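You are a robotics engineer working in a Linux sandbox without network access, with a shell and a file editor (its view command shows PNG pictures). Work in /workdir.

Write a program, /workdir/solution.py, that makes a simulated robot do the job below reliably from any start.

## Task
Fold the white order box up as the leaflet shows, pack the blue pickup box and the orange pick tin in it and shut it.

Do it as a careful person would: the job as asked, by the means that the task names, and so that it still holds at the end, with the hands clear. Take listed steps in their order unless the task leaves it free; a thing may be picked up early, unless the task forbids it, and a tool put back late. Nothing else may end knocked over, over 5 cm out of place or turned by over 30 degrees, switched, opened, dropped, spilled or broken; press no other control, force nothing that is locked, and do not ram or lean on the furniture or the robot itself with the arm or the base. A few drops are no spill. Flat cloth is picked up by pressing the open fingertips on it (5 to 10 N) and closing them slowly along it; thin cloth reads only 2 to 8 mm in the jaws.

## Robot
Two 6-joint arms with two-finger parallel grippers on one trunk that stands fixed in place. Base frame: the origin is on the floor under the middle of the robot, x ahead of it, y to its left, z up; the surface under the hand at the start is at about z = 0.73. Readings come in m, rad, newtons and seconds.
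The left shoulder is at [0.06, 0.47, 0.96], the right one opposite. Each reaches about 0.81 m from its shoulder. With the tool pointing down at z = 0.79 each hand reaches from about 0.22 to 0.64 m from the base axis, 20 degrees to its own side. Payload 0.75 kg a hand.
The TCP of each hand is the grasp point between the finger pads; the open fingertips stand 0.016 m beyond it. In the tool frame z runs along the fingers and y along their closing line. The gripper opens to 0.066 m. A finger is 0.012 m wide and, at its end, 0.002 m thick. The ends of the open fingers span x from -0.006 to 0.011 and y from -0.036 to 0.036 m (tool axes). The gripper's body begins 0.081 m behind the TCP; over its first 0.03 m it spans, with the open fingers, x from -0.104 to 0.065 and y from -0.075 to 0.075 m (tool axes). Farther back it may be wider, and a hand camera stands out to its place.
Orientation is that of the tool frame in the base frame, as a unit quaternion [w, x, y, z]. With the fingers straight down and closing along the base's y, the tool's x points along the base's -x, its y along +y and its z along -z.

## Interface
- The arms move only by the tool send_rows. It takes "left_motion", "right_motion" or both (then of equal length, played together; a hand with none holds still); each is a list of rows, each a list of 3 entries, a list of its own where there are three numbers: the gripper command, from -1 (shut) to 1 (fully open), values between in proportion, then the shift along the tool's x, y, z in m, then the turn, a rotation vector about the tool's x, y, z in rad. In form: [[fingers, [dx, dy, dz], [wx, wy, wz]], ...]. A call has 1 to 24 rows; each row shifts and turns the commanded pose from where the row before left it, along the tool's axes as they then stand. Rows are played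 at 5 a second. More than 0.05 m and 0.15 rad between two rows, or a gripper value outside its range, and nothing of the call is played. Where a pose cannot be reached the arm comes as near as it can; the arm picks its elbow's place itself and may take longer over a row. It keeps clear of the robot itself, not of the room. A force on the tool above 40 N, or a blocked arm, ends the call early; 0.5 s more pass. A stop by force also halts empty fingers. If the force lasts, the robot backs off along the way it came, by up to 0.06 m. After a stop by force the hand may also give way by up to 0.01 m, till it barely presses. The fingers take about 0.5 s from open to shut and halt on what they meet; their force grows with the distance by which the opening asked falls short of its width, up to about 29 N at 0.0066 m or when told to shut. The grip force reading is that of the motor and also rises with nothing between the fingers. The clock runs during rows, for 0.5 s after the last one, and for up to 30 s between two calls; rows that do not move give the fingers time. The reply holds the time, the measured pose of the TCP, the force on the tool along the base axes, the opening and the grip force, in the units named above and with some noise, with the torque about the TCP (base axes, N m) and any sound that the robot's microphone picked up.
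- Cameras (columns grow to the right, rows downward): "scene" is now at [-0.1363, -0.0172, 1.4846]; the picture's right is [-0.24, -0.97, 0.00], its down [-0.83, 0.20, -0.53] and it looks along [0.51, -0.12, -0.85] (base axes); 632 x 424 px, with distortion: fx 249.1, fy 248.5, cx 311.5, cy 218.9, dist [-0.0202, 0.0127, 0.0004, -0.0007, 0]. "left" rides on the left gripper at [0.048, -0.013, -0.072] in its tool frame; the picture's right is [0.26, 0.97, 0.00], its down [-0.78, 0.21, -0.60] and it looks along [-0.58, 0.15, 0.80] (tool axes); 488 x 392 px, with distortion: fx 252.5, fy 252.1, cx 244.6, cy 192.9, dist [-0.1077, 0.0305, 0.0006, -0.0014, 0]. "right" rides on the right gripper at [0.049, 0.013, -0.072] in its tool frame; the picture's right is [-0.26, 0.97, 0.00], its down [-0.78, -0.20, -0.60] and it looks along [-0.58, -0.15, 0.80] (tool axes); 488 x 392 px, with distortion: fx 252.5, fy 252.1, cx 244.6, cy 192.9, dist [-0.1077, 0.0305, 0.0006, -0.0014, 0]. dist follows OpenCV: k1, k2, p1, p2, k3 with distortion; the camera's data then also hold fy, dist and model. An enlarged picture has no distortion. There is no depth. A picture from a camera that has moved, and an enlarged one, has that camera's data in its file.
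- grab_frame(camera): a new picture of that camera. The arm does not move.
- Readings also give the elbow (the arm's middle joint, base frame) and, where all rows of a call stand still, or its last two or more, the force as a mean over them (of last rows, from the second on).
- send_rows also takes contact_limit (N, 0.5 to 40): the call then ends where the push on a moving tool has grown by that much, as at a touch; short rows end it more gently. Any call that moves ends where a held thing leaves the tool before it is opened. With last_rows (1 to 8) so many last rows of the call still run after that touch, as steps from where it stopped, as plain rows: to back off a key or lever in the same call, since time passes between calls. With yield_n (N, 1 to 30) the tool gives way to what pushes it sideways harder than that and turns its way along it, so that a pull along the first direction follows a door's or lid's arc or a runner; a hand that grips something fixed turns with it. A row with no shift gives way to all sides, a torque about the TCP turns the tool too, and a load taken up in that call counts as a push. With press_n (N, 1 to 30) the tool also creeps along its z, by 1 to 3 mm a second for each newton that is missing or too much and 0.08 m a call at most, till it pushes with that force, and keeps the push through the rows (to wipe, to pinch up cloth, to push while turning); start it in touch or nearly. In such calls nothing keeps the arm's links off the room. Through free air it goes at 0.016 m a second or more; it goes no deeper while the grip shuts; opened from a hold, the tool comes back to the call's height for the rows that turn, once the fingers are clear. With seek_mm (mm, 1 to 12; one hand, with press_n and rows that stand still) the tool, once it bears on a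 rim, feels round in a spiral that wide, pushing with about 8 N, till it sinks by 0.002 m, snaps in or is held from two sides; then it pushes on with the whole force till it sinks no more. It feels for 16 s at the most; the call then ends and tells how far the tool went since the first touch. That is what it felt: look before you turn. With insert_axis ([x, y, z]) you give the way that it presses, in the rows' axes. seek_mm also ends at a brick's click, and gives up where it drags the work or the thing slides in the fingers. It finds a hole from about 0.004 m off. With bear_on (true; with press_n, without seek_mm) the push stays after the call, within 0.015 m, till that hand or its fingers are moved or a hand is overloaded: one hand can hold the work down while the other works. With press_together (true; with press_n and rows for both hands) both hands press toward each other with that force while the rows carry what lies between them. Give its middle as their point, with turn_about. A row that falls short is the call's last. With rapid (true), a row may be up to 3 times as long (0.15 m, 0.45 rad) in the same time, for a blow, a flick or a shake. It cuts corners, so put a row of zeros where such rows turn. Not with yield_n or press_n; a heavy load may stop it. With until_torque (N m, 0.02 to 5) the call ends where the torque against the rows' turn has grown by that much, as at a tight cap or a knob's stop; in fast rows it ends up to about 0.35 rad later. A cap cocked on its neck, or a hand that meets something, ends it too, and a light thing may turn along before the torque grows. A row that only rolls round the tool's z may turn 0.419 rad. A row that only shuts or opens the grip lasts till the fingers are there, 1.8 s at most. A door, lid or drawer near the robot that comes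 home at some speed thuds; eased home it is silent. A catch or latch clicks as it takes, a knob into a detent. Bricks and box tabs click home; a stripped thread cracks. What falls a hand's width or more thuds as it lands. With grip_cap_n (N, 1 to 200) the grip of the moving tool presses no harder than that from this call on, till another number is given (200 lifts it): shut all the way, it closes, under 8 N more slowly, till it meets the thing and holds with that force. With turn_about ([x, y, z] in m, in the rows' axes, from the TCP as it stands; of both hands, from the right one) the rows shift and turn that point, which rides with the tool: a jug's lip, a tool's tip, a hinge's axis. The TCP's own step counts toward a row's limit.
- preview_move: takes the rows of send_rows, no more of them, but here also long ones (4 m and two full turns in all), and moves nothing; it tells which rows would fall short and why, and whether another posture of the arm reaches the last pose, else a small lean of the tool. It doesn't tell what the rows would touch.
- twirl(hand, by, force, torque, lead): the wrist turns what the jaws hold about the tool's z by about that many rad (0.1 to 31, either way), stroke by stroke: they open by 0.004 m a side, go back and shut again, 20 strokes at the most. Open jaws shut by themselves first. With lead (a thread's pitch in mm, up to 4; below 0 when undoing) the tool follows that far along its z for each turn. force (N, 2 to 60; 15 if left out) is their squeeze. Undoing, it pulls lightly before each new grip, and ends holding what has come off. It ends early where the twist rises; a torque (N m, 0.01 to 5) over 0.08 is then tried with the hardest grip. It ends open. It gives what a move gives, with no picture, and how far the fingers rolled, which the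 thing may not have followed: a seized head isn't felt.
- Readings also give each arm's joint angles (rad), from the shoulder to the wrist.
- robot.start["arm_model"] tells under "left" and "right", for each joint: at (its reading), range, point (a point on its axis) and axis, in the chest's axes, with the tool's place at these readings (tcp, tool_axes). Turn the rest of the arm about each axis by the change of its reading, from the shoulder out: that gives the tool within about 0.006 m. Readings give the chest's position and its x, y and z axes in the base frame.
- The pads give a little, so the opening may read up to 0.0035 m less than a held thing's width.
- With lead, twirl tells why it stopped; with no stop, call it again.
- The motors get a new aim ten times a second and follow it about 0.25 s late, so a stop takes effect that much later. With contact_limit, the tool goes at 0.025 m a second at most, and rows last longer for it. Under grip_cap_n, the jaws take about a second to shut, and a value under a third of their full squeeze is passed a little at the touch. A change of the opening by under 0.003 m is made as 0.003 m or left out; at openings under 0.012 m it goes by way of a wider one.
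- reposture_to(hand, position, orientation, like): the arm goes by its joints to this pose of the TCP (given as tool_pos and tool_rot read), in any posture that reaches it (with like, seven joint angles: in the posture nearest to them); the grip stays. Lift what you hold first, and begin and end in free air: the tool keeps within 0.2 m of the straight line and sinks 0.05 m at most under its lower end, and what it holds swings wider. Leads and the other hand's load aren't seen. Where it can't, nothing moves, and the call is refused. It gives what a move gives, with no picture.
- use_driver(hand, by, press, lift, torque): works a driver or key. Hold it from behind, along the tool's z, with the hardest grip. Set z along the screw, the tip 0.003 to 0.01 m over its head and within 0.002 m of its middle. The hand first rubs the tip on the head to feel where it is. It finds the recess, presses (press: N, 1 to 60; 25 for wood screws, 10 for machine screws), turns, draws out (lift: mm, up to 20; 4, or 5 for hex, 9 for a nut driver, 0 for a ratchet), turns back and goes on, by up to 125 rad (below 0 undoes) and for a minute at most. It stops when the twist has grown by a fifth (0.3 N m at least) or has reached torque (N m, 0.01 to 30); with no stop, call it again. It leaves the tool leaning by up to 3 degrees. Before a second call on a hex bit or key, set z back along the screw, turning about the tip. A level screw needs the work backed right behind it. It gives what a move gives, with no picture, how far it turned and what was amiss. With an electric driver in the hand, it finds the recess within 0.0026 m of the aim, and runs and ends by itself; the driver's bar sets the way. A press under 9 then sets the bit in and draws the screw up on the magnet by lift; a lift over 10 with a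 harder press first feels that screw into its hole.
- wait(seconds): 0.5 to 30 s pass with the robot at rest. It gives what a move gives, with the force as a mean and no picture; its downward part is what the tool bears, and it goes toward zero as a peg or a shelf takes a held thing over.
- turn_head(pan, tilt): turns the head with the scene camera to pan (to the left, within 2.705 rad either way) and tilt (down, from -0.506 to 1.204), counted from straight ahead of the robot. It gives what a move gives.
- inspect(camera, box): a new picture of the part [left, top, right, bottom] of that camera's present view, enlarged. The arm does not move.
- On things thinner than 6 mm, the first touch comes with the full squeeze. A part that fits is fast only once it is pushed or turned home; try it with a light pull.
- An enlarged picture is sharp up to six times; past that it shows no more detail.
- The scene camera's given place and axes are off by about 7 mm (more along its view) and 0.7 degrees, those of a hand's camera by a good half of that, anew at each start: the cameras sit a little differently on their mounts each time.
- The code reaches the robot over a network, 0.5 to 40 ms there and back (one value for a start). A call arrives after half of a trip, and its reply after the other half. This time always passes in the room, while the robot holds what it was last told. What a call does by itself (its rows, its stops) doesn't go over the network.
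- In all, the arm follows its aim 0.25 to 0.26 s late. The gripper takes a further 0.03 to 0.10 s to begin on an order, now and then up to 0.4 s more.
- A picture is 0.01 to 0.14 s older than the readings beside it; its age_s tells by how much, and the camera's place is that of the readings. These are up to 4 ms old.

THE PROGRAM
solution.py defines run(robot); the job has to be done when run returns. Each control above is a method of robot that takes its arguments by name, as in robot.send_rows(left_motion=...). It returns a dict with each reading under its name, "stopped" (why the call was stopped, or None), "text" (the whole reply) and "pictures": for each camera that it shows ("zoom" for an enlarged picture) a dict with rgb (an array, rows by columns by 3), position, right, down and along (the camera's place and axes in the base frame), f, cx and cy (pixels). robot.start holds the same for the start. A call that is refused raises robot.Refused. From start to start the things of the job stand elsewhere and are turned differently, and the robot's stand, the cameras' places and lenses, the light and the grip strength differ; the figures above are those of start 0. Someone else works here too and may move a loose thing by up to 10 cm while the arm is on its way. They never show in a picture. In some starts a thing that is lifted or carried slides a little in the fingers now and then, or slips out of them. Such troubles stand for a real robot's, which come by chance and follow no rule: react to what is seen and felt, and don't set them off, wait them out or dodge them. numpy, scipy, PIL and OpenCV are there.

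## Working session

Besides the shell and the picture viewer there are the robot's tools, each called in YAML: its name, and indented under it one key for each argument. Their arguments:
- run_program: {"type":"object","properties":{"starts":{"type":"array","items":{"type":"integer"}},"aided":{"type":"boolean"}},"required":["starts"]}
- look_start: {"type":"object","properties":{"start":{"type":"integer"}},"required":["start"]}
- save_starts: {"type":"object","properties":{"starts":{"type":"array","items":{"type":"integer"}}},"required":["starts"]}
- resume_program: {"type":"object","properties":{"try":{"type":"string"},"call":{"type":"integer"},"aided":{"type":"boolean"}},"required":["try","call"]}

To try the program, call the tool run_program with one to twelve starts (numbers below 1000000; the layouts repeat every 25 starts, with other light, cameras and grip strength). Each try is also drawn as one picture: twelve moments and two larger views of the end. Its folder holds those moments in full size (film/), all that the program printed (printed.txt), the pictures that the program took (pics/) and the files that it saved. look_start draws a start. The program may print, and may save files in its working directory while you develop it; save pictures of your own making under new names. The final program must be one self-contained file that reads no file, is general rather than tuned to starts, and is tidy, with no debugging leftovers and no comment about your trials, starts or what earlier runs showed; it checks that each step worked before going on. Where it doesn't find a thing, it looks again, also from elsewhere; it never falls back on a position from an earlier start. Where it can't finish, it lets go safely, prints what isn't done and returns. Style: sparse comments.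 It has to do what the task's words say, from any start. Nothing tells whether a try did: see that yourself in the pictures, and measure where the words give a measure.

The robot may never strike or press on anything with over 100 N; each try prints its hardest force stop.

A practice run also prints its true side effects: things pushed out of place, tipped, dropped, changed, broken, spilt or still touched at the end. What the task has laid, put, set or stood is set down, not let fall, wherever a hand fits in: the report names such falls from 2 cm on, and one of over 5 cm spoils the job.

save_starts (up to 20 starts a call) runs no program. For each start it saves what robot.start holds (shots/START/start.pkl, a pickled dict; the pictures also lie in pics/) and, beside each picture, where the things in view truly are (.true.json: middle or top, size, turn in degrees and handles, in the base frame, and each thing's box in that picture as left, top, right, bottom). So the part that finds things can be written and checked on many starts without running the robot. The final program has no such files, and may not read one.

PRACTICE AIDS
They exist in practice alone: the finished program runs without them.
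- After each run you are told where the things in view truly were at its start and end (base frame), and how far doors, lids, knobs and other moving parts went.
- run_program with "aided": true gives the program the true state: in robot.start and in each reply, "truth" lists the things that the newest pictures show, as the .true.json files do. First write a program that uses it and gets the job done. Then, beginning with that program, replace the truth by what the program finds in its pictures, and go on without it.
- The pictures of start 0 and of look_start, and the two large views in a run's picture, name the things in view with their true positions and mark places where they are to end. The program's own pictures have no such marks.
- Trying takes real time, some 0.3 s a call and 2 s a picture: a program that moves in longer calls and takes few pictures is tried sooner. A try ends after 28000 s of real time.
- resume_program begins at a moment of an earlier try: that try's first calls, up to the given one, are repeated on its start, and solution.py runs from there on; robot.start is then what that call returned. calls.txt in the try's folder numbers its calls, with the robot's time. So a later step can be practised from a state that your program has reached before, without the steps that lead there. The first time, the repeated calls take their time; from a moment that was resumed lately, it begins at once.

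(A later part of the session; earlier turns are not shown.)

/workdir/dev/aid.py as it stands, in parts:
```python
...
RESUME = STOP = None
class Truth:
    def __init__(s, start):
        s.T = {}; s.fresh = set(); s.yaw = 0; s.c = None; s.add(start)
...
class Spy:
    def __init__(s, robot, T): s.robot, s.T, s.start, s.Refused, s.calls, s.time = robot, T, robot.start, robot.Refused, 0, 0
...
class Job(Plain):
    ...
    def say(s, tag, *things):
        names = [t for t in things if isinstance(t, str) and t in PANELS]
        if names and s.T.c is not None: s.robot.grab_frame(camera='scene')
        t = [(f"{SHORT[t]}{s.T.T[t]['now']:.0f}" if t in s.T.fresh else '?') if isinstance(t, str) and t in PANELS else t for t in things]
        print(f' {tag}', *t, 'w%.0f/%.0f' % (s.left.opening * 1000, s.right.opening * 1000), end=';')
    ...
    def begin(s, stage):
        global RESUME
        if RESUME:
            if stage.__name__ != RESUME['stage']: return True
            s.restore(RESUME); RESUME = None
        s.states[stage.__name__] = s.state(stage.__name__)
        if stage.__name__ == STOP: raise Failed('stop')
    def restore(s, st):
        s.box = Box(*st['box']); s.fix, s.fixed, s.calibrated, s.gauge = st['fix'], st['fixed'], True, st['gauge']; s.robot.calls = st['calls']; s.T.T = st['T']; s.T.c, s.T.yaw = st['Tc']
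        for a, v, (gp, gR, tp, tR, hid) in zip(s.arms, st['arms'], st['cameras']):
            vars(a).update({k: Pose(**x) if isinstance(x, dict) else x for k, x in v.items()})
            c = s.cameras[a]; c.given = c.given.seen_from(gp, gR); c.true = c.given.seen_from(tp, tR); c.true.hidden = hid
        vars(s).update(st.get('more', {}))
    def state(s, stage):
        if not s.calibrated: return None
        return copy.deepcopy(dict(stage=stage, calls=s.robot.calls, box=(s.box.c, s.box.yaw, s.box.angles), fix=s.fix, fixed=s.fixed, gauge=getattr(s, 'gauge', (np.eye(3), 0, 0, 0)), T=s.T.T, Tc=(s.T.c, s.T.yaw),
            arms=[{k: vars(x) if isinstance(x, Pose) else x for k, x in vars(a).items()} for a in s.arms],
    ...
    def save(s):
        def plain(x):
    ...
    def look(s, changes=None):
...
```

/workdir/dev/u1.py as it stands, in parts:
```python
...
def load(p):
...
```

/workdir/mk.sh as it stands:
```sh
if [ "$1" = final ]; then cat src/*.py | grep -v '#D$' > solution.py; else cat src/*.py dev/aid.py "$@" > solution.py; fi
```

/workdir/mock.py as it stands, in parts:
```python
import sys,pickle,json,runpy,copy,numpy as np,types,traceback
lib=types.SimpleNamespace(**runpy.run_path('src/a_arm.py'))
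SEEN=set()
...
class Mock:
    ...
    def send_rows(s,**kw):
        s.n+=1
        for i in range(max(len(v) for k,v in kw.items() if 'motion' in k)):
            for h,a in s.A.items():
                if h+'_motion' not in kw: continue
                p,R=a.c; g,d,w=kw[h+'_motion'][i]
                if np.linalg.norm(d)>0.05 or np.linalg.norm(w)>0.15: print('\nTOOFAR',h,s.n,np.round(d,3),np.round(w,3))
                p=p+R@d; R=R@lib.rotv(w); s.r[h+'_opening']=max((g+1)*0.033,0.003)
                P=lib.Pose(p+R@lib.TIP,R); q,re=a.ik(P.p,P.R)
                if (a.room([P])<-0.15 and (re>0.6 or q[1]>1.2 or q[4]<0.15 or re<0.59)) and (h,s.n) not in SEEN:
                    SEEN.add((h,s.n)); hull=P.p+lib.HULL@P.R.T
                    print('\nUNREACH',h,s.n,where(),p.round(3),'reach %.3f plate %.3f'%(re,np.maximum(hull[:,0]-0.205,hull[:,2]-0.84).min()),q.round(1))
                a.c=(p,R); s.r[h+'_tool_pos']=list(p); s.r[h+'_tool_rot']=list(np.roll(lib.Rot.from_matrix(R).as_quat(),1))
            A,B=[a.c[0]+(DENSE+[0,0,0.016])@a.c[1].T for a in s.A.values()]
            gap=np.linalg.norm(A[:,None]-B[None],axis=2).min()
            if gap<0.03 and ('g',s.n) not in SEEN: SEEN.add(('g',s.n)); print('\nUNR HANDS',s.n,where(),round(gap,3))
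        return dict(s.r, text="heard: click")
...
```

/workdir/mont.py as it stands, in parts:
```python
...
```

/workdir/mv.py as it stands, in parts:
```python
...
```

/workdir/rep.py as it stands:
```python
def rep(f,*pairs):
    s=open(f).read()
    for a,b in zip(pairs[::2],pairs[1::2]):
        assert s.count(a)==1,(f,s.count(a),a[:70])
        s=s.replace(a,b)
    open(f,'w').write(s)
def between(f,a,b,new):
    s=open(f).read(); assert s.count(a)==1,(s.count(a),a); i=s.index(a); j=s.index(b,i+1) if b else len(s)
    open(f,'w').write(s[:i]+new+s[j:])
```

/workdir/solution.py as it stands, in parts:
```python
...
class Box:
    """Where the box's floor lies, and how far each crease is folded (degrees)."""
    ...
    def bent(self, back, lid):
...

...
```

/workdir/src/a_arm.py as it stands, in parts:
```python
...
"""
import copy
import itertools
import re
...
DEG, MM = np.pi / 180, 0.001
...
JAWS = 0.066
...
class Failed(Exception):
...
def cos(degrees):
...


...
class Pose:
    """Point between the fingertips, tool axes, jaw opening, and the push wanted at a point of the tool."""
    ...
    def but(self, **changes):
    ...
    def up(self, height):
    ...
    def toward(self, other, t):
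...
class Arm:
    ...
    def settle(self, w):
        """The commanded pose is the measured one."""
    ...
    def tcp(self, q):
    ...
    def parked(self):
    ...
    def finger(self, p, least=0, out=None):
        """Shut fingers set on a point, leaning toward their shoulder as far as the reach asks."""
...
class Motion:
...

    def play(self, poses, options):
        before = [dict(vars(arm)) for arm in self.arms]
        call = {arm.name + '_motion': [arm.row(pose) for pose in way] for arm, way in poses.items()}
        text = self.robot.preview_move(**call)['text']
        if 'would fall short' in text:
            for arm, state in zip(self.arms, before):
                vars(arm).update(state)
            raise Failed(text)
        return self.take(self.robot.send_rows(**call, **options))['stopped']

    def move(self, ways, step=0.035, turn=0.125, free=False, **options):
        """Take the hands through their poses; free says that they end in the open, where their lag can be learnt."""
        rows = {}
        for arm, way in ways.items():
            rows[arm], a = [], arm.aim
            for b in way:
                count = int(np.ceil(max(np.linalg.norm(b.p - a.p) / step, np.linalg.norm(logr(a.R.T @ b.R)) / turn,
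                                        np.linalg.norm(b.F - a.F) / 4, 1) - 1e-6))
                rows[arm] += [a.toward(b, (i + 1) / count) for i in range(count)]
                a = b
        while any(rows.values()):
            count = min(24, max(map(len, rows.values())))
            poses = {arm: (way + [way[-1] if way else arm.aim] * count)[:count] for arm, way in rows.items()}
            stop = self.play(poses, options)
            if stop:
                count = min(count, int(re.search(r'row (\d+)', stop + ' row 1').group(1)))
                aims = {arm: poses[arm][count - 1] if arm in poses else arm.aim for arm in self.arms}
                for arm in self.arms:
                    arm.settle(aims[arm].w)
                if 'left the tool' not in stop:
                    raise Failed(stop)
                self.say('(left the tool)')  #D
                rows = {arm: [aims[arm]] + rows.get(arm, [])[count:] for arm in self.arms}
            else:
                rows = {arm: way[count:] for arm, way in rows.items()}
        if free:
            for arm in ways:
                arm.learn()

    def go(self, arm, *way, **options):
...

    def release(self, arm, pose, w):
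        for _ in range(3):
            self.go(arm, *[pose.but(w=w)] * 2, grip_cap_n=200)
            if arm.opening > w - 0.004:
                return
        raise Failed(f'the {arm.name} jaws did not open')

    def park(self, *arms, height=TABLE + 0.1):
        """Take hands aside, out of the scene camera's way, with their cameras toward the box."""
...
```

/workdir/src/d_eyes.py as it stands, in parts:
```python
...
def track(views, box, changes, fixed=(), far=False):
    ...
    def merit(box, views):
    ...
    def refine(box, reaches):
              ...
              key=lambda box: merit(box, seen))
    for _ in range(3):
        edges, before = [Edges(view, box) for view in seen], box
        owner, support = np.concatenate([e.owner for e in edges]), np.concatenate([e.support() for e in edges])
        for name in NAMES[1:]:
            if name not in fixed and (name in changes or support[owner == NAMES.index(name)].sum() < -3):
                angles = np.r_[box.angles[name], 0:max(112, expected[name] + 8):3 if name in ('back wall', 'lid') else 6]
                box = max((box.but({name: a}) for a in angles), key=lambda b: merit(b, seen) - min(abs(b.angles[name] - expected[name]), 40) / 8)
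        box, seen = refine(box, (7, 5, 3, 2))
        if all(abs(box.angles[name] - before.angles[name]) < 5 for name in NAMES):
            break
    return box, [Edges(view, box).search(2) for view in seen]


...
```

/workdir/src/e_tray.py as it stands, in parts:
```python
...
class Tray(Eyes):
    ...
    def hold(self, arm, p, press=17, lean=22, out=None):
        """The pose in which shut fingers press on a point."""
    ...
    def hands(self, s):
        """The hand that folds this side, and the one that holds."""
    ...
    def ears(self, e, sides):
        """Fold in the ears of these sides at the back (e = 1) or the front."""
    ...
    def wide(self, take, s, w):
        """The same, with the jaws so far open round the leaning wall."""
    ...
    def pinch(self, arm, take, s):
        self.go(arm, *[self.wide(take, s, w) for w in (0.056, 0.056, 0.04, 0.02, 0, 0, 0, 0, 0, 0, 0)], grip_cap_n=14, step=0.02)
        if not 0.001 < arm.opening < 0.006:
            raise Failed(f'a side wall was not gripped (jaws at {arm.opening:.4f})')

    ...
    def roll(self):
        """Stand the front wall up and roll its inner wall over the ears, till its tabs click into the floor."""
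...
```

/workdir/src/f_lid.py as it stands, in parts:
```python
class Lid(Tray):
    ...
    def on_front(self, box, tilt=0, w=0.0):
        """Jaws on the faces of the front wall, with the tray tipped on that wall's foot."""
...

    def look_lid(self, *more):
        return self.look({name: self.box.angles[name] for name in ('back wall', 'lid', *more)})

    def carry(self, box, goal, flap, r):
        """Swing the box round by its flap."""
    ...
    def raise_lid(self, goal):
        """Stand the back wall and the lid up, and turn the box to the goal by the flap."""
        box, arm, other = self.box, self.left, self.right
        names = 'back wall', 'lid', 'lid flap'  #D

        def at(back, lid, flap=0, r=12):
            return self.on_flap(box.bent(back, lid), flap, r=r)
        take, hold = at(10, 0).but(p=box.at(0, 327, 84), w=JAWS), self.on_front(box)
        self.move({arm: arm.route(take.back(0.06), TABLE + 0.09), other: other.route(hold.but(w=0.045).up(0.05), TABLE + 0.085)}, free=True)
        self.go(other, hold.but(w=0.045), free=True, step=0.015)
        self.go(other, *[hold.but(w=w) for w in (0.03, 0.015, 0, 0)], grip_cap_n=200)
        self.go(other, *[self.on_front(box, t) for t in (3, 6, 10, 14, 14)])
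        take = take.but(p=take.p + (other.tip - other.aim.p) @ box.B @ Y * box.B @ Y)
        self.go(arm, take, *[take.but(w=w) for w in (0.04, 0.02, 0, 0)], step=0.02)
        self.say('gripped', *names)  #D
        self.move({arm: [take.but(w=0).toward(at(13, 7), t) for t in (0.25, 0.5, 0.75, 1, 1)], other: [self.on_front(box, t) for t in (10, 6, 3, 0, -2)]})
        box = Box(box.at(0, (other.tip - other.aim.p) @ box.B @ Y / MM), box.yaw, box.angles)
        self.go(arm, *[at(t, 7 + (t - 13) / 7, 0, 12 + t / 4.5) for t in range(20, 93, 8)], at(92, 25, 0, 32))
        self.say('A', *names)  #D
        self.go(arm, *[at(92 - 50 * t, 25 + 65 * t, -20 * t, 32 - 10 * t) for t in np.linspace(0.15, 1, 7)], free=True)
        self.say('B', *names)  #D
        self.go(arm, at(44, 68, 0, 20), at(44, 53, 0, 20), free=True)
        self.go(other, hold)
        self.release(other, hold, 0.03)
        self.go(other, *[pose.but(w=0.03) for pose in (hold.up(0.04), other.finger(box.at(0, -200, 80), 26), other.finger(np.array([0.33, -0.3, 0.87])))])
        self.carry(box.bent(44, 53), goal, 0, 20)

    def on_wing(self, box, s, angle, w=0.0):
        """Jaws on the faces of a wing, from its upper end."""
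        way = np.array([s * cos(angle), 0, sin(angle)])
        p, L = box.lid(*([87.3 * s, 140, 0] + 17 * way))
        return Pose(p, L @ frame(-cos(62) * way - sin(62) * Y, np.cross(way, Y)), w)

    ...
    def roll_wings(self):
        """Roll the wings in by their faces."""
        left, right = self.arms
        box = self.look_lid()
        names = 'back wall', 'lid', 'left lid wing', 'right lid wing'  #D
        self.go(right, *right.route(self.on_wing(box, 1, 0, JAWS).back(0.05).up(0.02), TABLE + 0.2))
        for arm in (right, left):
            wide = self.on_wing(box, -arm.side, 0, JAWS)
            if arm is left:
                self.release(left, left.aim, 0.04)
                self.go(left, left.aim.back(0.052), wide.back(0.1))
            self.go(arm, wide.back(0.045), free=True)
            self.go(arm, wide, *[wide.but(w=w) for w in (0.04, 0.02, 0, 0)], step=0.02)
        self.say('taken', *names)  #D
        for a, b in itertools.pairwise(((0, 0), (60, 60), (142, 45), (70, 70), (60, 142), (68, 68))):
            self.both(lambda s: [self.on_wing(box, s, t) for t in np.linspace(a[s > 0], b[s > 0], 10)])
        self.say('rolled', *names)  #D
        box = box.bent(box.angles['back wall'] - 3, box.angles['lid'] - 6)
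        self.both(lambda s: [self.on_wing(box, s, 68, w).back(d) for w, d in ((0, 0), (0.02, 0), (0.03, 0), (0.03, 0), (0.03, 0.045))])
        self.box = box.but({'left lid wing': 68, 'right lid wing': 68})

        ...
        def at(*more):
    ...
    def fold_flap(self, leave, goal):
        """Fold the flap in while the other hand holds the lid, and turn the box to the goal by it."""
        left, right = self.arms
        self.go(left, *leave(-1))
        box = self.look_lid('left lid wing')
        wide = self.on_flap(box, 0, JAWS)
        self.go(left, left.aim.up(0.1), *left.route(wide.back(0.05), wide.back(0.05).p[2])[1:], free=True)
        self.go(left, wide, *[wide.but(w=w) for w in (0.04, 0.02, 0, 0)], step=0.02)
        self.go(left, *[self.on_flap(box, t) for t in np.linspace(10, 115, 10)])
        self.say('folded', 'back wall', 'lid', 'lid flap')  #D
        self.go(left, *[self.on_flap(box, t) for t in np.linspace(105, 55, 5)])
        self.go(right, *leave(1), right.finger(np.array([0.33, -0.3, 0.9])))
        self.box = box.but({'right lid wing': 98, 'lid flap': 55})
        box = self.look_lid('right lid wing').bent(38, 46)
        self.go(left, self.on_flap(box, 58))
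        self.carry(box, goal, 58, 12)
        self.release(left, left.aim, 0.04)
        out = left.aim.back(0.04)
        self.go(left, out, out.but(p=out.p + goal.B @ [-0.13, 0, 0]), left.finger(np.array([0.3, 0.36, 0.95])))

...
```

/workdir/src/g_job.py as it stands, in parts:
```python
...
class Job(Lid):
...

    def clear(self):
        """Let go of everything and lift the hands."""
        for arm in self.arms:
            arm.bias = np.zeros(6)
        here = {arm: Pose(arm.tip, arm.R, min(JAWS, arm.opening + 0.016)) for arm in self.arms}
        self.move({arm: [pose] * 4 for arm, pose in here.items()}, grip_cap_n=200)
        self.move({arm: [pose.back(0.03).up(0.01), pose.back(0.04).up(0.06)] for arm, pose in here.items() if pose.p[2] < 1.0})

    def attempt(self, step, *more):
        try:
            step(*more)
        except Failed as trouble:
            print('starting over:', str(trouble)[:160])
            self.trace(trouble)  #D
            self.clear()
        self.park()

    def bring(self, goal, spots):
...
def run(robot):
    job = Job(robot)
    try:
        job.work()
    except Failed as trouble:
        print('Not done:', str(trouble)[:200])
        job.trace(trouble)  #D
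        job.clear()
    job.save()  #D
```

```bash
cd /workdir && python mv.py 075_start29 306 312; python mv.py 075_start14 308 314 l; python mv.py 075_start10 268 273 l; sed -n '/RFE/,$p' runs/075_start26/printed.txt | head -12 | cut -c1-600; python mont.py 075_start29 left,right,zoom -3: 530
```

```text
307 tip_tray:889   | l [-107  26  75] d[-7 -2 -1] r[ 0 0 -1] w55.6/56 g0 F[2 1 1] | r [   1 -118  20] d[1 2 2] r[-0 -0 0] w0.0/0 g26 F[ 2 3 -1]
309 tip_tray:890   | l [-107  26  75] d[-7 -2 -1] r[ 0 0 -1] w55.6/56 g0 F[ 1 -1 -0] | r [  -0 -118   4] d[-0 2 -2] r[-0 -0 1] w0.0/0 g26 F[ -1 -3 -13]
311 pinch:872   | l [-93 25 10] d[-1 -3 1] r[-0 -0 -0] w14.3/0 g0 F[-1 3 1] | r [  -0 -118   4] d[-0 2 -2] r[-0 -0 0] w0.0/0 g25 F[ -1 -3 -16]
309 tip_tray:889   | l [-105  30  75] d[-5 2 -1] r[ 0 0 -1] w56.9/56 g0 F[ 1 -1 -0]
311 tip_tray:890   | l [-105  30  75] d[-5 2 -1] r[ 0 0 -1] w56.9/56 g0 F[ 0 -2 -1]
313 pinch:872   | l [-96 29  9] d[-4 1 -0] r[ 0 0 -0] w12.2/0 g0 F[ 2 -3 -1]
268 tip_tray:889   | l [-110  28  74] d[-8 -0 -2] r[ 1 0 -1] w56.9/56 g0 F[1 1 3]
270 tip_tray:890   | l [-110  28  73] d[-8 -0 -3] r[ 1 0 -1] w56.9/56 g0 F[ 1 -0 1]
272 pinch:872   | l [-94 28  8] d[-1 0 -1] r[ 0 0 -0] w7.0/0 g2 F[0 0 1]
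[303] 401 108 -0 RBE90 LBE89; round RFE171 w0/15; round LFE161 w0/15;
[326] 400 108 -0 RFE92 LFE86;
[329] 400 108 -0 RFE92 LFE86; tipped LS92 FW40 w3/0;
[345] 394 100 -5 LS91 FW11; over FW90 WT66 IW14 w3/57; down FW90 WT97 IW60 LFE90 RFE90 w3/33; vice FW90 WT70 IW111 w3/9;   heard: click, click
 press 2 WT81 [89.0, 6.0, 45.0] w0/9;
[392] 402 94 -5 LBE89 RBE90; gripped ? L-1 LF-0 w2/8; A BW90 L19 LF1 w2/10; B BW79 L43 LF-9 w2/8;
[422] 335 15 -89 BW54 L41 !BW66-13 !L26+15;[0.5]
[425] 336 11 -91 BW66 L27; taken BW66 L26 LLW-0 RLW0 w2/2; rolled BW60 L26 LLW71 RLW66 w2/2;
[455] 313 15 -92 BW43 L19 LLW81 RLW69 ERR 1 3 -0.1 !BW33+11 !LF-9+12 !LLW70+11; pinched BW2 L31 LLW68 RLW70 w0/0; LOST
[470] 330 10 -90 BW42 L56 LLW98 ERR 38 -20 6.2 !BW6+36 !L13+43 !LLW67+31 !RLW66+106;[0.4] folded BW6 L13 LF-9 w0/0;
[484] 291 32 -96 BW5 L11 RLW67 !LF-9+65; LOST
[490] 365 45 -5 BW38 L46 ERR 73 15 91.2 !BW6+32 !L13+33 !LF-9+67;[0.1]Not done: stopped in row 14 (left hand): the arm was blocked; the commanded pose is now the measured one
runs/075_start29 3
```

View /workdir/v/m.png

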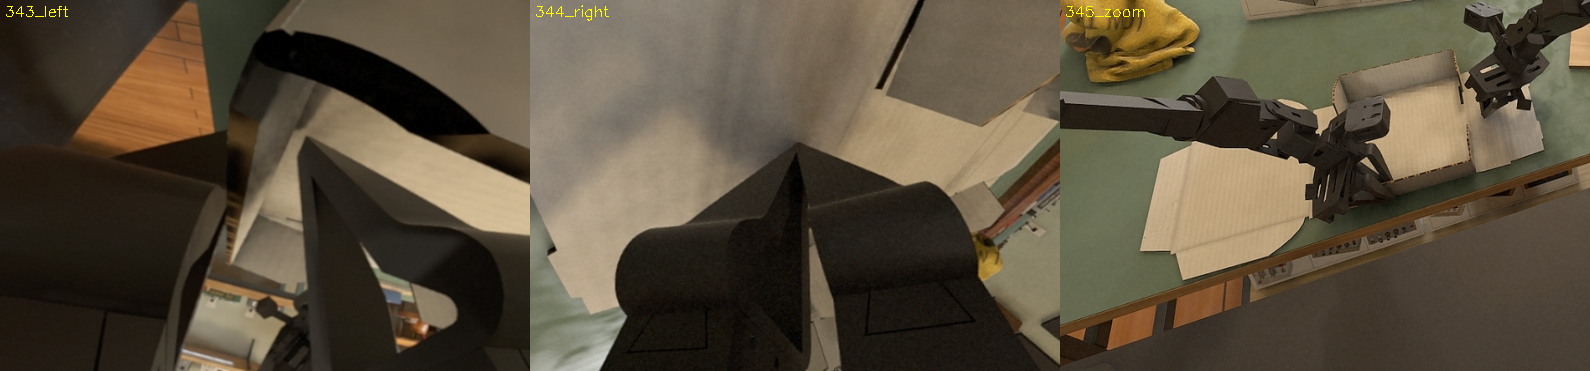

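```bash
cd /workdir && python mv.py 075_start26 392 424; python mont.py 075_start26 scene -12:-4 400
```

```text
runs/075_start26 8Traceback (most recent call last):
  File "/workdir/mv.py", line 4, in <module>
    for n,w,stop,arms,b in pickle.load(open(f'runs/{sys.argv[1]}/state.pkl','rb'))[1]:
                                       ~~~~^^^^^^^^^^^^^^^^^^^^^^^^^^^^^^^^^^^^^^
FileNotFoundError: [Errno 2] No such file or directory: 'runs/075_start26/state.pkl'
```

View /workdir/v/m.png

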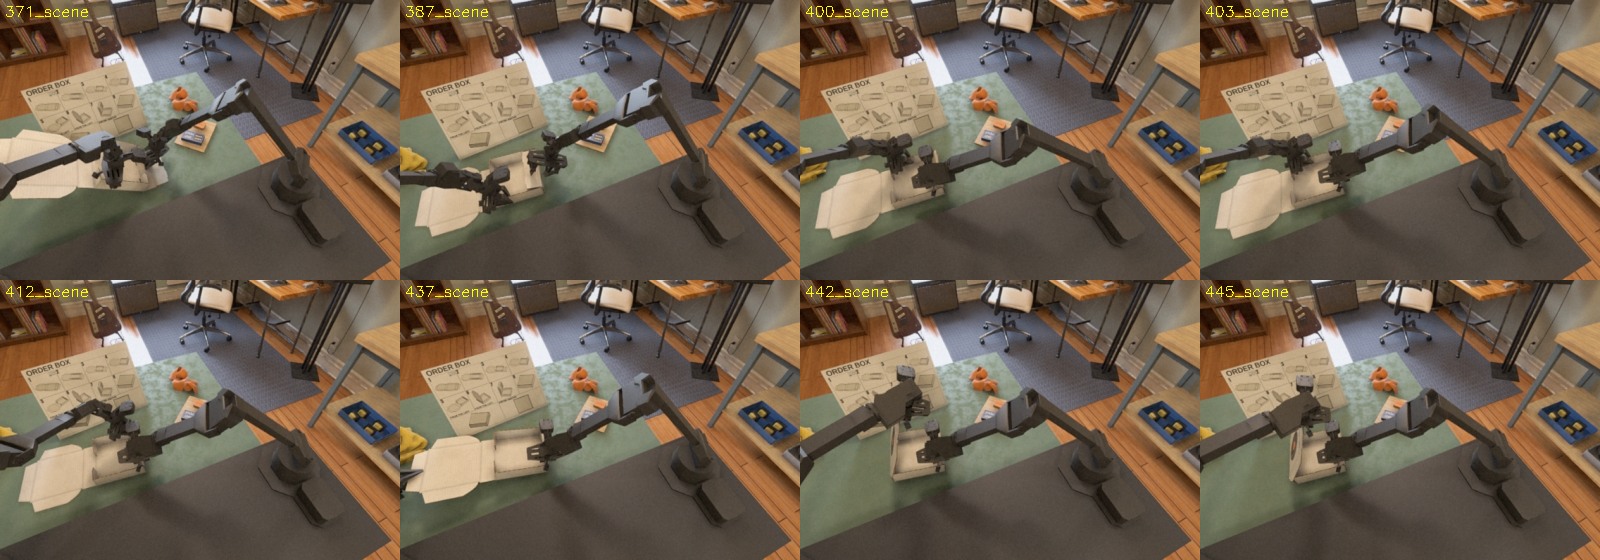

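```bash
cd /workdir; grep -rh "short" runs/0[0-6]*/printed.txt | cut -c1-330 | sort | uniq | head -8
```

```text
0.26 [0.3, -1, -0.6] [0, 1, 0] left hand would fall short: row 1, 7, 8, 9, 10, 11, 12, 13, 14, 15, 16 (row 1: the arm can't take that pose from this posture; short by 0.044 m and 0.524 rad; no clear posture reaches the last pose from here; it does with the tool turned by [0.105, 0.14, -0.192] rad about the base axes)
0.26 [0.3, -1, -1] [0, 1, 0] left hand would fall short: row 7, 8, 9, 10, 11, 12, 13, 14, 15, 16 (row 7: joint 6 at its end (1 is at the shoulder); short by 0.009 m and 0.0 rad; no clear posture reaches the last pose from here; it does with the tool turned by [0.052, 0.192, -0.175] rad about the base axes)
<run_path>.Failed: left hand would fall short: row 11 (row 11: the arm would meet the other arm; short by 0.004 m and 0.0 rad; no clear posture reaches the last pose from here; it does with the tool turned by [0.0, -0.262, 0.0] rad about the base axes)
<run_path>.Failed: left hand would fall short: row 13 (row 13: the arm would meet the robot's body; short by 0.018 m and 0.0 rad; no clear posture reaches the last pose from here; it does with the tool turned by [0.0, 0.262, 0.0] rad about the base axes)
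<run_path>.Failed: left hand would fall short: row 3 (row 3: the arm would meet the other arm; short by 0.007 m and 0.017 rad; another posture of the arm reaches the last pose)
<run_path>.Failed: right hand would fall short: row 10 (row 10: joint 2 at its end (1 is at the shoulder); short by 0.011 m and 0.0 rad; no clear posture reaches the last pose from here; it does with the tool turned by [0.192, -0.175, -0.07] rad about the base axes)
FAILED left hand would fall short: row 16, 17 (row 16: joint 2 at its end (1 is at the shoulder); short by 0.01 m and 0.0 rad; no clear posture reaches the last pose from here; it does with the tool turned by [0.052, -0.087, 0.244] rad a ['run:687', 'pinch_wings:587', 'both:556']
FAILED left hand would fall short: row 3 (row 3: joint 2 at its end (1 is at the shoulder); short by 0.006 m and 0.0 rad; no clear posture reaches the last pose from here; it does with the tool turned by [0.035, -0.244, 0.105] rad about  ['run:494', 'pry_side:335', 'pry:323', 'engage:313']
```

```bash
cd /workdir
python - <<'E'
from rep import *
rep('src/a_arm.py','''    def release(self, arm''','''    def grip(self, arm, pose, cap=200):
        """Shut the jaws, wait till they rest, and tell their opening."""
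        for _ in range(6):
            was = arm.opening
            self.go(arm, *[pose.but(w=0)] * 4, grip_cap_n=cap)
            if was - arm.opening < 0.0005 and arm.squeeze > 4:
                break
        return arm.opening

    def release(self, arm''','''    def play(self, poses, options):
''','''    def play(self, poses, anyway=False, **options):
''','''        if 'would fall short' in text:''','''        if 'would fall short' in text and not anyway:''','stop = self.play(poses, options)','stop = self.play(poses, **options)')
rep('src/e_tray.py','''for w in (0.056, 0.056, 0.04, 0.02, 0, 0, 0, 0, 0, 0, 0)], grip_cap_n=14, step=0.02)
        if not 0.001 < arm.opening < 0.006:''','''for w in (0.056, 0.056, 0.04, 0.02, 0, 0, 0)], grip_cap_n=14, step=0.02)
        if not 0.001 < self.grip(arm, take, 14) < 0.006:''')
rep('src/d_eyes.py','''        box, seen = refine(box, (7, 5, 3, 2))
''','''        if 'lid' in changes:
            back, lid = box.angles['back wall'], box.angles['lid']
            box = max((box.bent(back + d, lid - d * k) for d in range(-36, 37, 4) for k in (1.05, 1.25) if 0 <= back + d < 95), key=lambda b: merit(b, seen))
        box, seen = refine(box, (7, 5, 3, 2))
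''')
between('src/f_lid.py',"        self.go(other, *[hold.but(w=w) for w in (0.03, 0.015, 0, 0)], grip_cap_n=200)","    def on_wing",'''        self.go(other, hold.but(w=0.03), hold.but(w=0.015), grip_cap_n=200)
        if not 0.005 < self.grip(other, hold) < 0.013:
            raise Failed('the front wall was not gripped')
        self.go(other, *[self.on_front(box, t) for t in (3, 6, 10, 14, 14)])
        take = take.but(p=take.p + (other.tip - other.aim.p) @ box.B @ Y * box.B @ Y)
        self.take_card(arm, take, 'flap')
        self.say('gripped', *names)  #D
        self.move({arm: [arm.aim.toward(at(13, 7), t) for t in (0.25, 0.5, 0.75, 1, 1)], other: [self.on_front(box, t) for t in (10, 6, 3, 0, -2)]})
        box = Box(box.at(0, (other.tip - other.aim.p) @ box.B @ Y / MM), box.yaw, box.angles)
        self.go(arm, *[at(t, 7 + (t - 13) / 7, 0, 14 + t / 12) for t in range(20, 93, 8)], at(92, 25, 0, 21))
        self.say('A', *names)  #D
        self.go(arm, *[at(92 - 50 * t, 25 + 65 * t, -20 * t, 21 - 12 * t) for t in np.linspace(0.15, 1, 7)])
        self.box = box.bent(80, 40)
        for _ in range(3):
            seen = self.look({'back wall': 44, 'lid': 86, 'lid flap': -18})
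            if seen.angles['lid'] > 80:
                break
            self.go(arm, *[arm.aim.but(p=arm.aim.p + np.clip(seen.bent(42, 90).lid(0, 183.2)[0] - seen.lid(0, 183.2)[0], -0.015, 0.015))] * 2)
        r = (arm.tip - seen.lid(0, 183.2)[0]) @ -arm.R[:, 2] / cos(25) / MM
        self.say('r', round(r))  #D
        r = np.clip(r, -10, 30)
        self.go(arm, at(44, 68, 0, r), at(44, 53, 0, r), free=True)
        self.go(other, hold)
        self.release(other, hold, 0.03)
        self.go(other, hold.but(w=0.03).up(0.04), other.finger(box.at(0, -200, 80), 26).but(w=0.03))
        self.park(other)
        self.carry(box.bent(44, 53), goal, 0, r)

''')
rep('src/f_lid.py','''    def look_lid(self''','''    def take_card(self, arm, pose, what):
        self.go(arm, *[pose.but(w=w) for w in (JAWS, 0.04, 0.02)], step=0.02, grip_cap_n=200)
        if not 0.001 < self.grip(arm, pose) < 0.005:
            raise Failed(f'the {what} was not gripped')

    def look_lid(self''',"            self.go(arm, wide, *[wide.but(w=w) for w in (0.04, 0.02, 0, 0)], step=0.02)\n","            self.take_card(arm, wide, 'wing')\n",
"        self.go(left, wide, *[wide.but(w=w) for w in (0.04, 0.02, 0, 0)], step=0.02)\n","        self.take_card(left, wide, 'flap')\n",
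"        self.go(right, *leave(1), right.finger(np.array([0.33, -0.3, 0.9])))\n","        self.go(right, *leave(1), right.finger(np.array([0.33, -0.3, 0.9])))\n        self.park(right)\n")
between('src/g_job.py','    def clear(self):','    def attempt','''    def clear(self):
        """Let go of everything and lift the hands."""
        for arm in self.arms:
            arm.bias = np.zeros(6)
        here = {arm: Pose(arm.tip, arm.R, min(JAWS, arm.opening + 0.016)) for arm in self.arms if not arm.parked()}
        for ways in ({arm: [pose] * 5 for arm, pose in here.items()},
                     {arm: [pose.back(0.03).up(0.01), pose.back(0.04).up(0.06)] for arm, pose in here.items() if pose.p[2] < 1.0}):
            with contextlib.suppress(Failed):
                self.move(ways, grip_cap_n=200, anyway=True)
        for arm in here:
            pose = arm.tcp(arm.q - arm.offset)
            with contextlib.suppress(self.robot.Refused):
                self.take(self.robot.reposture_to(hand=arm.name, position=pose.p.tolist(), orientation=np.roll(Rot.from_matrix(pose.R).as_quat(), 1).tolist()))
                arm.settle(arm.aim.w)
                arm.command = pose

''')
rep('src/a_arm.py','import copy\n','import contextlib\nimport copy\n')
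rep('src/g_job.py','''        job.clear()
    job.save()  #D''','''        job.clear()
    finally:  #D
        job.save()  #D
''')
rep('dev/aid.py','''        if RESUME:
''','''        if isinstance(RESUME, list): RESUME = min(RESUME, key=lambda st: np.abs(st['arms'][0]['q'] - st['arms'][0]['offset'] - s.left.q).sum() + np.abs(st['arms'][1]['q'] - st['arms'][1]['offset'] - s.right.q).sum())
        if RESUME:
''')
E
cat > res.py <<'E'
"""python res.py RUN_startS[:stage][,...] stage [stop] : build solution.py that resumes there; prints the call numbers"""
import sys,pickle,base64,zlib,os
st=[pickle.load(open(f'runs/{d.split(":")[0]}/state.pkl','rb'))[0][(d.split(':')+[sys.argv[2]])[1]] for d in sys.argv[1].split(',')]
open('v/extra.py','w').write(f"import base64, zlib\nRESUME = pickle.loads(zlib.decompress(base64.b64decode({base64.b64encode(zlib.compress(pickle.dumps(st)))!r})))\nSTOP = {(sys.argv[3:] or [None])[0]!r}\n")
os.system('sh mk.sh v/extra.py'); print('calls',[s['calls'] for s in st])
E
sed -i 's/max((g+1)\*0.033,0.003)/max((g+1)*0.033,0.0045 if "raise_lid" not in str(where()) or h=="left" else 0.008); s.r[h+"_grasp_force"]=20/' mock.py
sh mk.sh && python mock.py 10 | cut -c1-200 | grep -E "UNRE|TOO|Err|FAIL|line|Not done"; rm -f log.pkl state.pkl; python res.py 075_start10,075_start29,075_start14 make_front; tail -2 runs/075_start10/calls.txt; grep -c . runs/075_start10/calls.txt; sed -n '264,270p' runs/075_start10/calls.txt
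```

```text
calls [266, 305, 307]
278 316.1 s preview_move
279 317.5 s send_rows
279
264 302.9 s grab_frame
265 303.0 s grab_frame
266 303.0 s inspect
267 304.4 s preview_move
268 308.5 s send_rows
269 308.6 s preview_move
270 310.3 s send_rows
```

resume_program:
  try: "075_start10"
  call: 266
  aided: true

```text
start 10: the program crashed; ended at 303 s after 0 calls; force stops 0; side effects: none; picture: runs/076_start10/film.png
truly, at the start (base frame, m): white order box middle [0.447, 0.113, 0.731], turned 2.0 degrees; blue pickup box middle [0.499, -0.257, 0.749], turned -179.0 degrees; white order box inside top [0.447, 0.115, 0.733], turned 2.0 degrees; orange pick tin middle [0.501, -0.17, 0.747], turned 173.0 degrees; white order box left side middle [0.33, 0.109, 0.731], turned to 0.0 degrees (shut 90.0, open 0.0); white order box inner wall middle [0.453, -0.065, 0.731], turned to 0.0 degrees (shut 90.0, open 0.0); order board middle [0.5, -0.215, 0.734], turned 178.0 degrees; white order box wall top middle [0.452, -0.037, 0.731], turned to -0.0 degrees (shut 90.0, open 0.0); white order box left front ear middle [0.335, -0.013, 0.731], turned to -0.0 degrees (shut 90.0, open 0.0); white order box left back ear middle [0.326, 0.23, 0.731], turned to 0.0 degrees (shut 90.0, open 0.0); white order box front wall middle [0.451, -0.009, 0.731], turned to -0.0 degrees (shut 90.0, open 0.0); white order box back wall middle [0.443, 0.235, 0.731], turned to -0.0 degrees (shut 90.0, open 0.0); white order box right front ear middle [0.568, -0.005, 0.731], turned to -0.0 degrees (shut 90.0, open 0.0); white order box left lid wing middle [0.332, 0.351, 0.731], turned to 0.0 degrees (shut 90.0, open 0.0); white order box right side middle [0.564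, 0.117, 0.731], turned to 0.0 degrees (shut 90.0, open 0.0); white order box lid middle [0.438, 0.351, 0.731], turned to 0.0 degrees (shut 90.0, open 0.0)
truly, at the end (base frame, m): white order box middle [0.403, 0.106, 0.731], turned 0.0 degrees; blue pickup box middle [0.499, -0.257, 0.749], turned -179.0 degrees; white order box inside top [0.403, 0.108, 0.733], turned 0.0 degrees; orange pick tin middle [0.501, -0.17, 0.747], turned 173.0 degrees; white order box lid flap middle [0.402, 0.457, 0.732], turned to 0.0 degrees (shut 90.0, open 0.0); white order box left lid wing middle [0.296, 0.348, 0.732], turned to 1.3 degrees (shut 90.0, open 0.0); white order box lid middle [0.402, 0.345, 0.731], turned to 0.0 degrees (shut 90.0, open 0.0); order board middle [0.5, -0.215, 0.734], turned 178.0 degrees; white order box inner wall middle [0.403, -0.072, 0.732], turned to 0.0 degrees (shut 90.0, open 0.0); white order box right lid wing middle [0.509, 0.348, 0.732], turned to 1.3 degrees (shut 90.0, open 0.0); white order box left back ear middle [0.327, 0.2, 0.766], turned to 88.6 degrees (shut 90.0, open 0.0); white order box wall top middle [0.403, -0.044, 0.732], turned to -0.0 degrees (shut 90.0, open 0.0); white order box back wall middle [0.402, 0.228, 0.731], turned to -0.0 degrees (shut 90.0, open 0.0); white order box left front ear middle [0.328, 0.013, 0.766], turned to 89.0 degrees (shut 90.0, open 0.0); white order box front wall middle [0.403, -0.015, 0.732], turned to 0.0 degrees (shut 90.0, open 0.0); white order box right back ear middle [0.477, 0.201, 0.765], turned to 87.1 degrees (shut 90.0, open 0.0)
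truly, parts that move: white order box left side turns from 90 (shut) to 0 (open) degrees: 0 at the start, 0 to 134.4 on the way, 66.4 at the end; white order box inner wall turns from 90 (shut) to 0 (open) degrees: 0 at the start, 0 to 0.1 on the way, 0 at the end; white order box wall top turns from 90 (shut) to 0 (open) degrees: -0 at the start, -0.1 to -0 on the way, -0 at the end; white order box left front ear turns from 90 (shut) to 0 (open) degrees: -0 at the start, -0.5 to 165 on the way, 89 at the end; white order box left back ear turns from 90 (shut) to 0 (open) degrees: 0 at the start, -0.5 to 168.6 on the way, 88.6 at the end; white order box front wall turns from 90 (shut) to 0 (open) degrees: -0 at the start, -0 to 2.9 on the way, 0 at the end; white order box back wall turns from 90 (shut) to 0 (open) degrees: -0 at the start, -0 to 10.2 on the way, -0 at the end; white order box right front ear turns from 90 (shut) to 0 (open) degrees: -0 at the start, -1.7 to 168.7 on the way, 88.2 at the end
Traceback (most recent call last):
  File "solution.py", line 1276, in run
    job = Job(robot)
  File "solution.py", line 1327, in __init__
    super().__init__(Spy(robot, s.T))
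    ~~~~~~~~~~~~~~~~^^^^^^^^^^^^^^^^^
  File "solution.py", line 655, in __init__
    self.scene, self.fix = View(robot.start['pictures']['scene']), np.zeros(6)
                                ~~~~~~~~~~~~~~~~~~~~~~~^^^^^^^^^
KeyError: 'scene'
```

resume_program:
  try: "075_start29"
  call: 305
  aided: true

```text
start 29: the program crashed; ended at 335 s after 0 calls; force stops 0; side effects: none; picture: runs/077_start29/film.png
truly, at the start (base frame, m): white order box middle [0.418, 0.097, 0.731], turned 10.0 degrees; blue pickup box middle [0.538, -0.286, 0.749], turned -108.0 degrees; white order box inside top [0.418, 0.098, 0.733], turned 10.0 degrees; orange pick tin middle [0.457, -0.255, 0.747], turned -116.0 degrees; order board middle [0.499, -0.271, 0.734], turned -111.0 degrees; white order box back wall middle [0.397, 0.217, 0.731], turned to -0.0 degrees (shut 90.0, open 0.0); white order box left side middle [0.303, 0.076, 0.731], turned to 0.0 degrees (shut 90.0, open 0.0); white order box left back ear middle [0.282, 0.196, 0.731], turned to 0.0 degrees (shut 90.0, open 0.0); white order box right side middle [0.533, 0.117, 0.731], turned to 0.0 degrees (shut 90.0, open 0.0); white order box front wall middle [0.439, -0.023, 0.731], turned to -0.0 degrees (shut 90.0, open 0.0); white order box right back ear middle [0.511, 0.236, 0.731], turned to 0.0 degrees (shut 90.0, open 0.0); white order box left front ear middle [0.324, -0.044, 0.731], turned to -0.0 degrees (shut 90.0, open 0.0); white order box wall top middle [0.444, -0.051, 0.731], turned to -0.0 degrees (shut 90.0, open 0.0); white order box lid middle [0.376, 0.331, 0.731], turned to 0.0 degrees (shut 90.0, open 0.0); white order box right front ear middle [0.554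, -0.004, 0.731], turned to -0.0 degrees (shut 90.0, open 0.0); white order box inner wall middle [0.449, -0.079, 0.731], turned to 0.0 degrees (shut 90.0, open 0.0)
truly, at the end (base frame, m): white order box middle [0.398, 0.112, 0.732], turned -2.0 degrees; blue pickup box middle [0.538, -0.286, 0.749], turned -108.0 degrees; white order box inside top [0.398, 0.114, 0.733], turned -2.0 degrees; orange pick tin middle [0.457, -0.255, 0.747], turned -116.0 degrees; white order box lid flap middle [0.412, 0.462, 0.732], turned to 0.0 degrees (shut 90.0, open 0.0); white order box left lid wing middle [0.301, 0.358, 0.732], turned to 1.3 degrees (shut 90.0, open 0.0); white order box lid middle [0.407, 0.35, 0.731], turned to 0.0 degrees (shut 90.0, open 0.0); order board middle [0.499, -0.271, 0.734], turned -111.0 degrees; white order box inner wall middle [0.39, -0.066, 0.732], turned to 0.0 degrees (shut 90.0, open 0.0); white order box left back ear middle [0.328, 0.208, 0.765], turned to 90.3 degrees (shut 90.0, open 0.0); white order box right lid wing middle [0.514, 0.349, 0.732], turned to 1.3 degrees (shut 90.0, open 0.0); white order box wall top middle [0.392, -0.038, 0.732], turned to -0.0 degrees (shut 90.0, open 0.0); white order box back wall middle [0.403, 0.234, 0.731], turned to -0.0 degrees (shut 90.0, open 0.0); white order box left front ear middle [0.321, 0.02, 0.765], turned to 87.2 degrees (shut 90.0, open 0.0); white order box front wall middle [0.393, -0.01, 0.732], turned to 0.0 degrees (shut 90.0, open 0.0); white order box right back ear middle [0.476, 0.204, 0.765], turned to 87.1 degrees (shut 90.0, open 0.0)
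truly, parts that move: white order box back wall turns from 90 (shut) to 0 (open) degrees: -0 at the start, -0 to 10.3 on the way, -0 at the end; white order box left side turns from 90 (shut) to 0 (open) degrees: 0 at the start, 0 to 137.2 on the way, 70 at the end; white order box left back ear turns from 90 (shut) to 0 (open) degrees: 0 at the start, -4.7 to 171.1 on the way, 90.3 at the end; white order box right side turns from 90 (shut) to 0 (open) degrees: 0 at the start, 0 to 135.9 on the way, 68.5 at the end; white order box front wall turns from 90 (shut) to 0 (open) degrees: -0 at the start, -0 to 2.1 on the way, 0 at the end; white order box right back ear turns from 90 (shut) to 0 (open) degrees: 0 at the start, -2.6 to 168.3 on the way, 87.1 at the end; white order box left front ear turns from 90 (shut) to 0 (open) degrees: -0 at the start, -4.7 to 166.3 on the way, 87.2 at the end; white order box wall top turns from 90 (shut) to 0 (open) degrees: -0 at the start, -0.1 to -0 on the way, -0 at the end
Traceback (most recent call last):
  File "solution.py", line 1276, in run
    job = Job(robot)
  File "solution.py", line 1327, in __init__
    super().__init__(Spy(robot, s.T))
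    ~~~~~~~~~~~~~~~~^^^^^^^^^^^^^^^^^
  File "solution.py", line 655, in __init__
    self.scene, self.fix = View(robot.start['pictures']['scene']), np.zeros(6)
                                ~~~~~~~~~~~~~~~~~~~~~~~^^^^^^^^^
KeyError: 'scene'
```

```bash
cd /workdir && python - <<'E'
from rep import *
rep('dev/aid.py','''        super().__init__(Spy(robot, s.T))
''','''        spy = Spy(robot, s.T)
        if RESUME: spy.start = dict(spy.start, pictures={c: spy.grab_frame(camera=c)['pictures'][c] for c in ('scene', 'left', 'right')})
        if RESUME and 'left_tool_pos' not in spy.start: spy.start = {**spy.wait(seconds=0.5), 'pictures': spy.start['pictures']}
        super().__init__(spy)
''',"s.robot.calls = st['calls']","s.robot.calls += st['calls']")
E
python res.py 075_start10,075_start29,075_start14 make_front
```

```text
calls [266, 305, 307]
```

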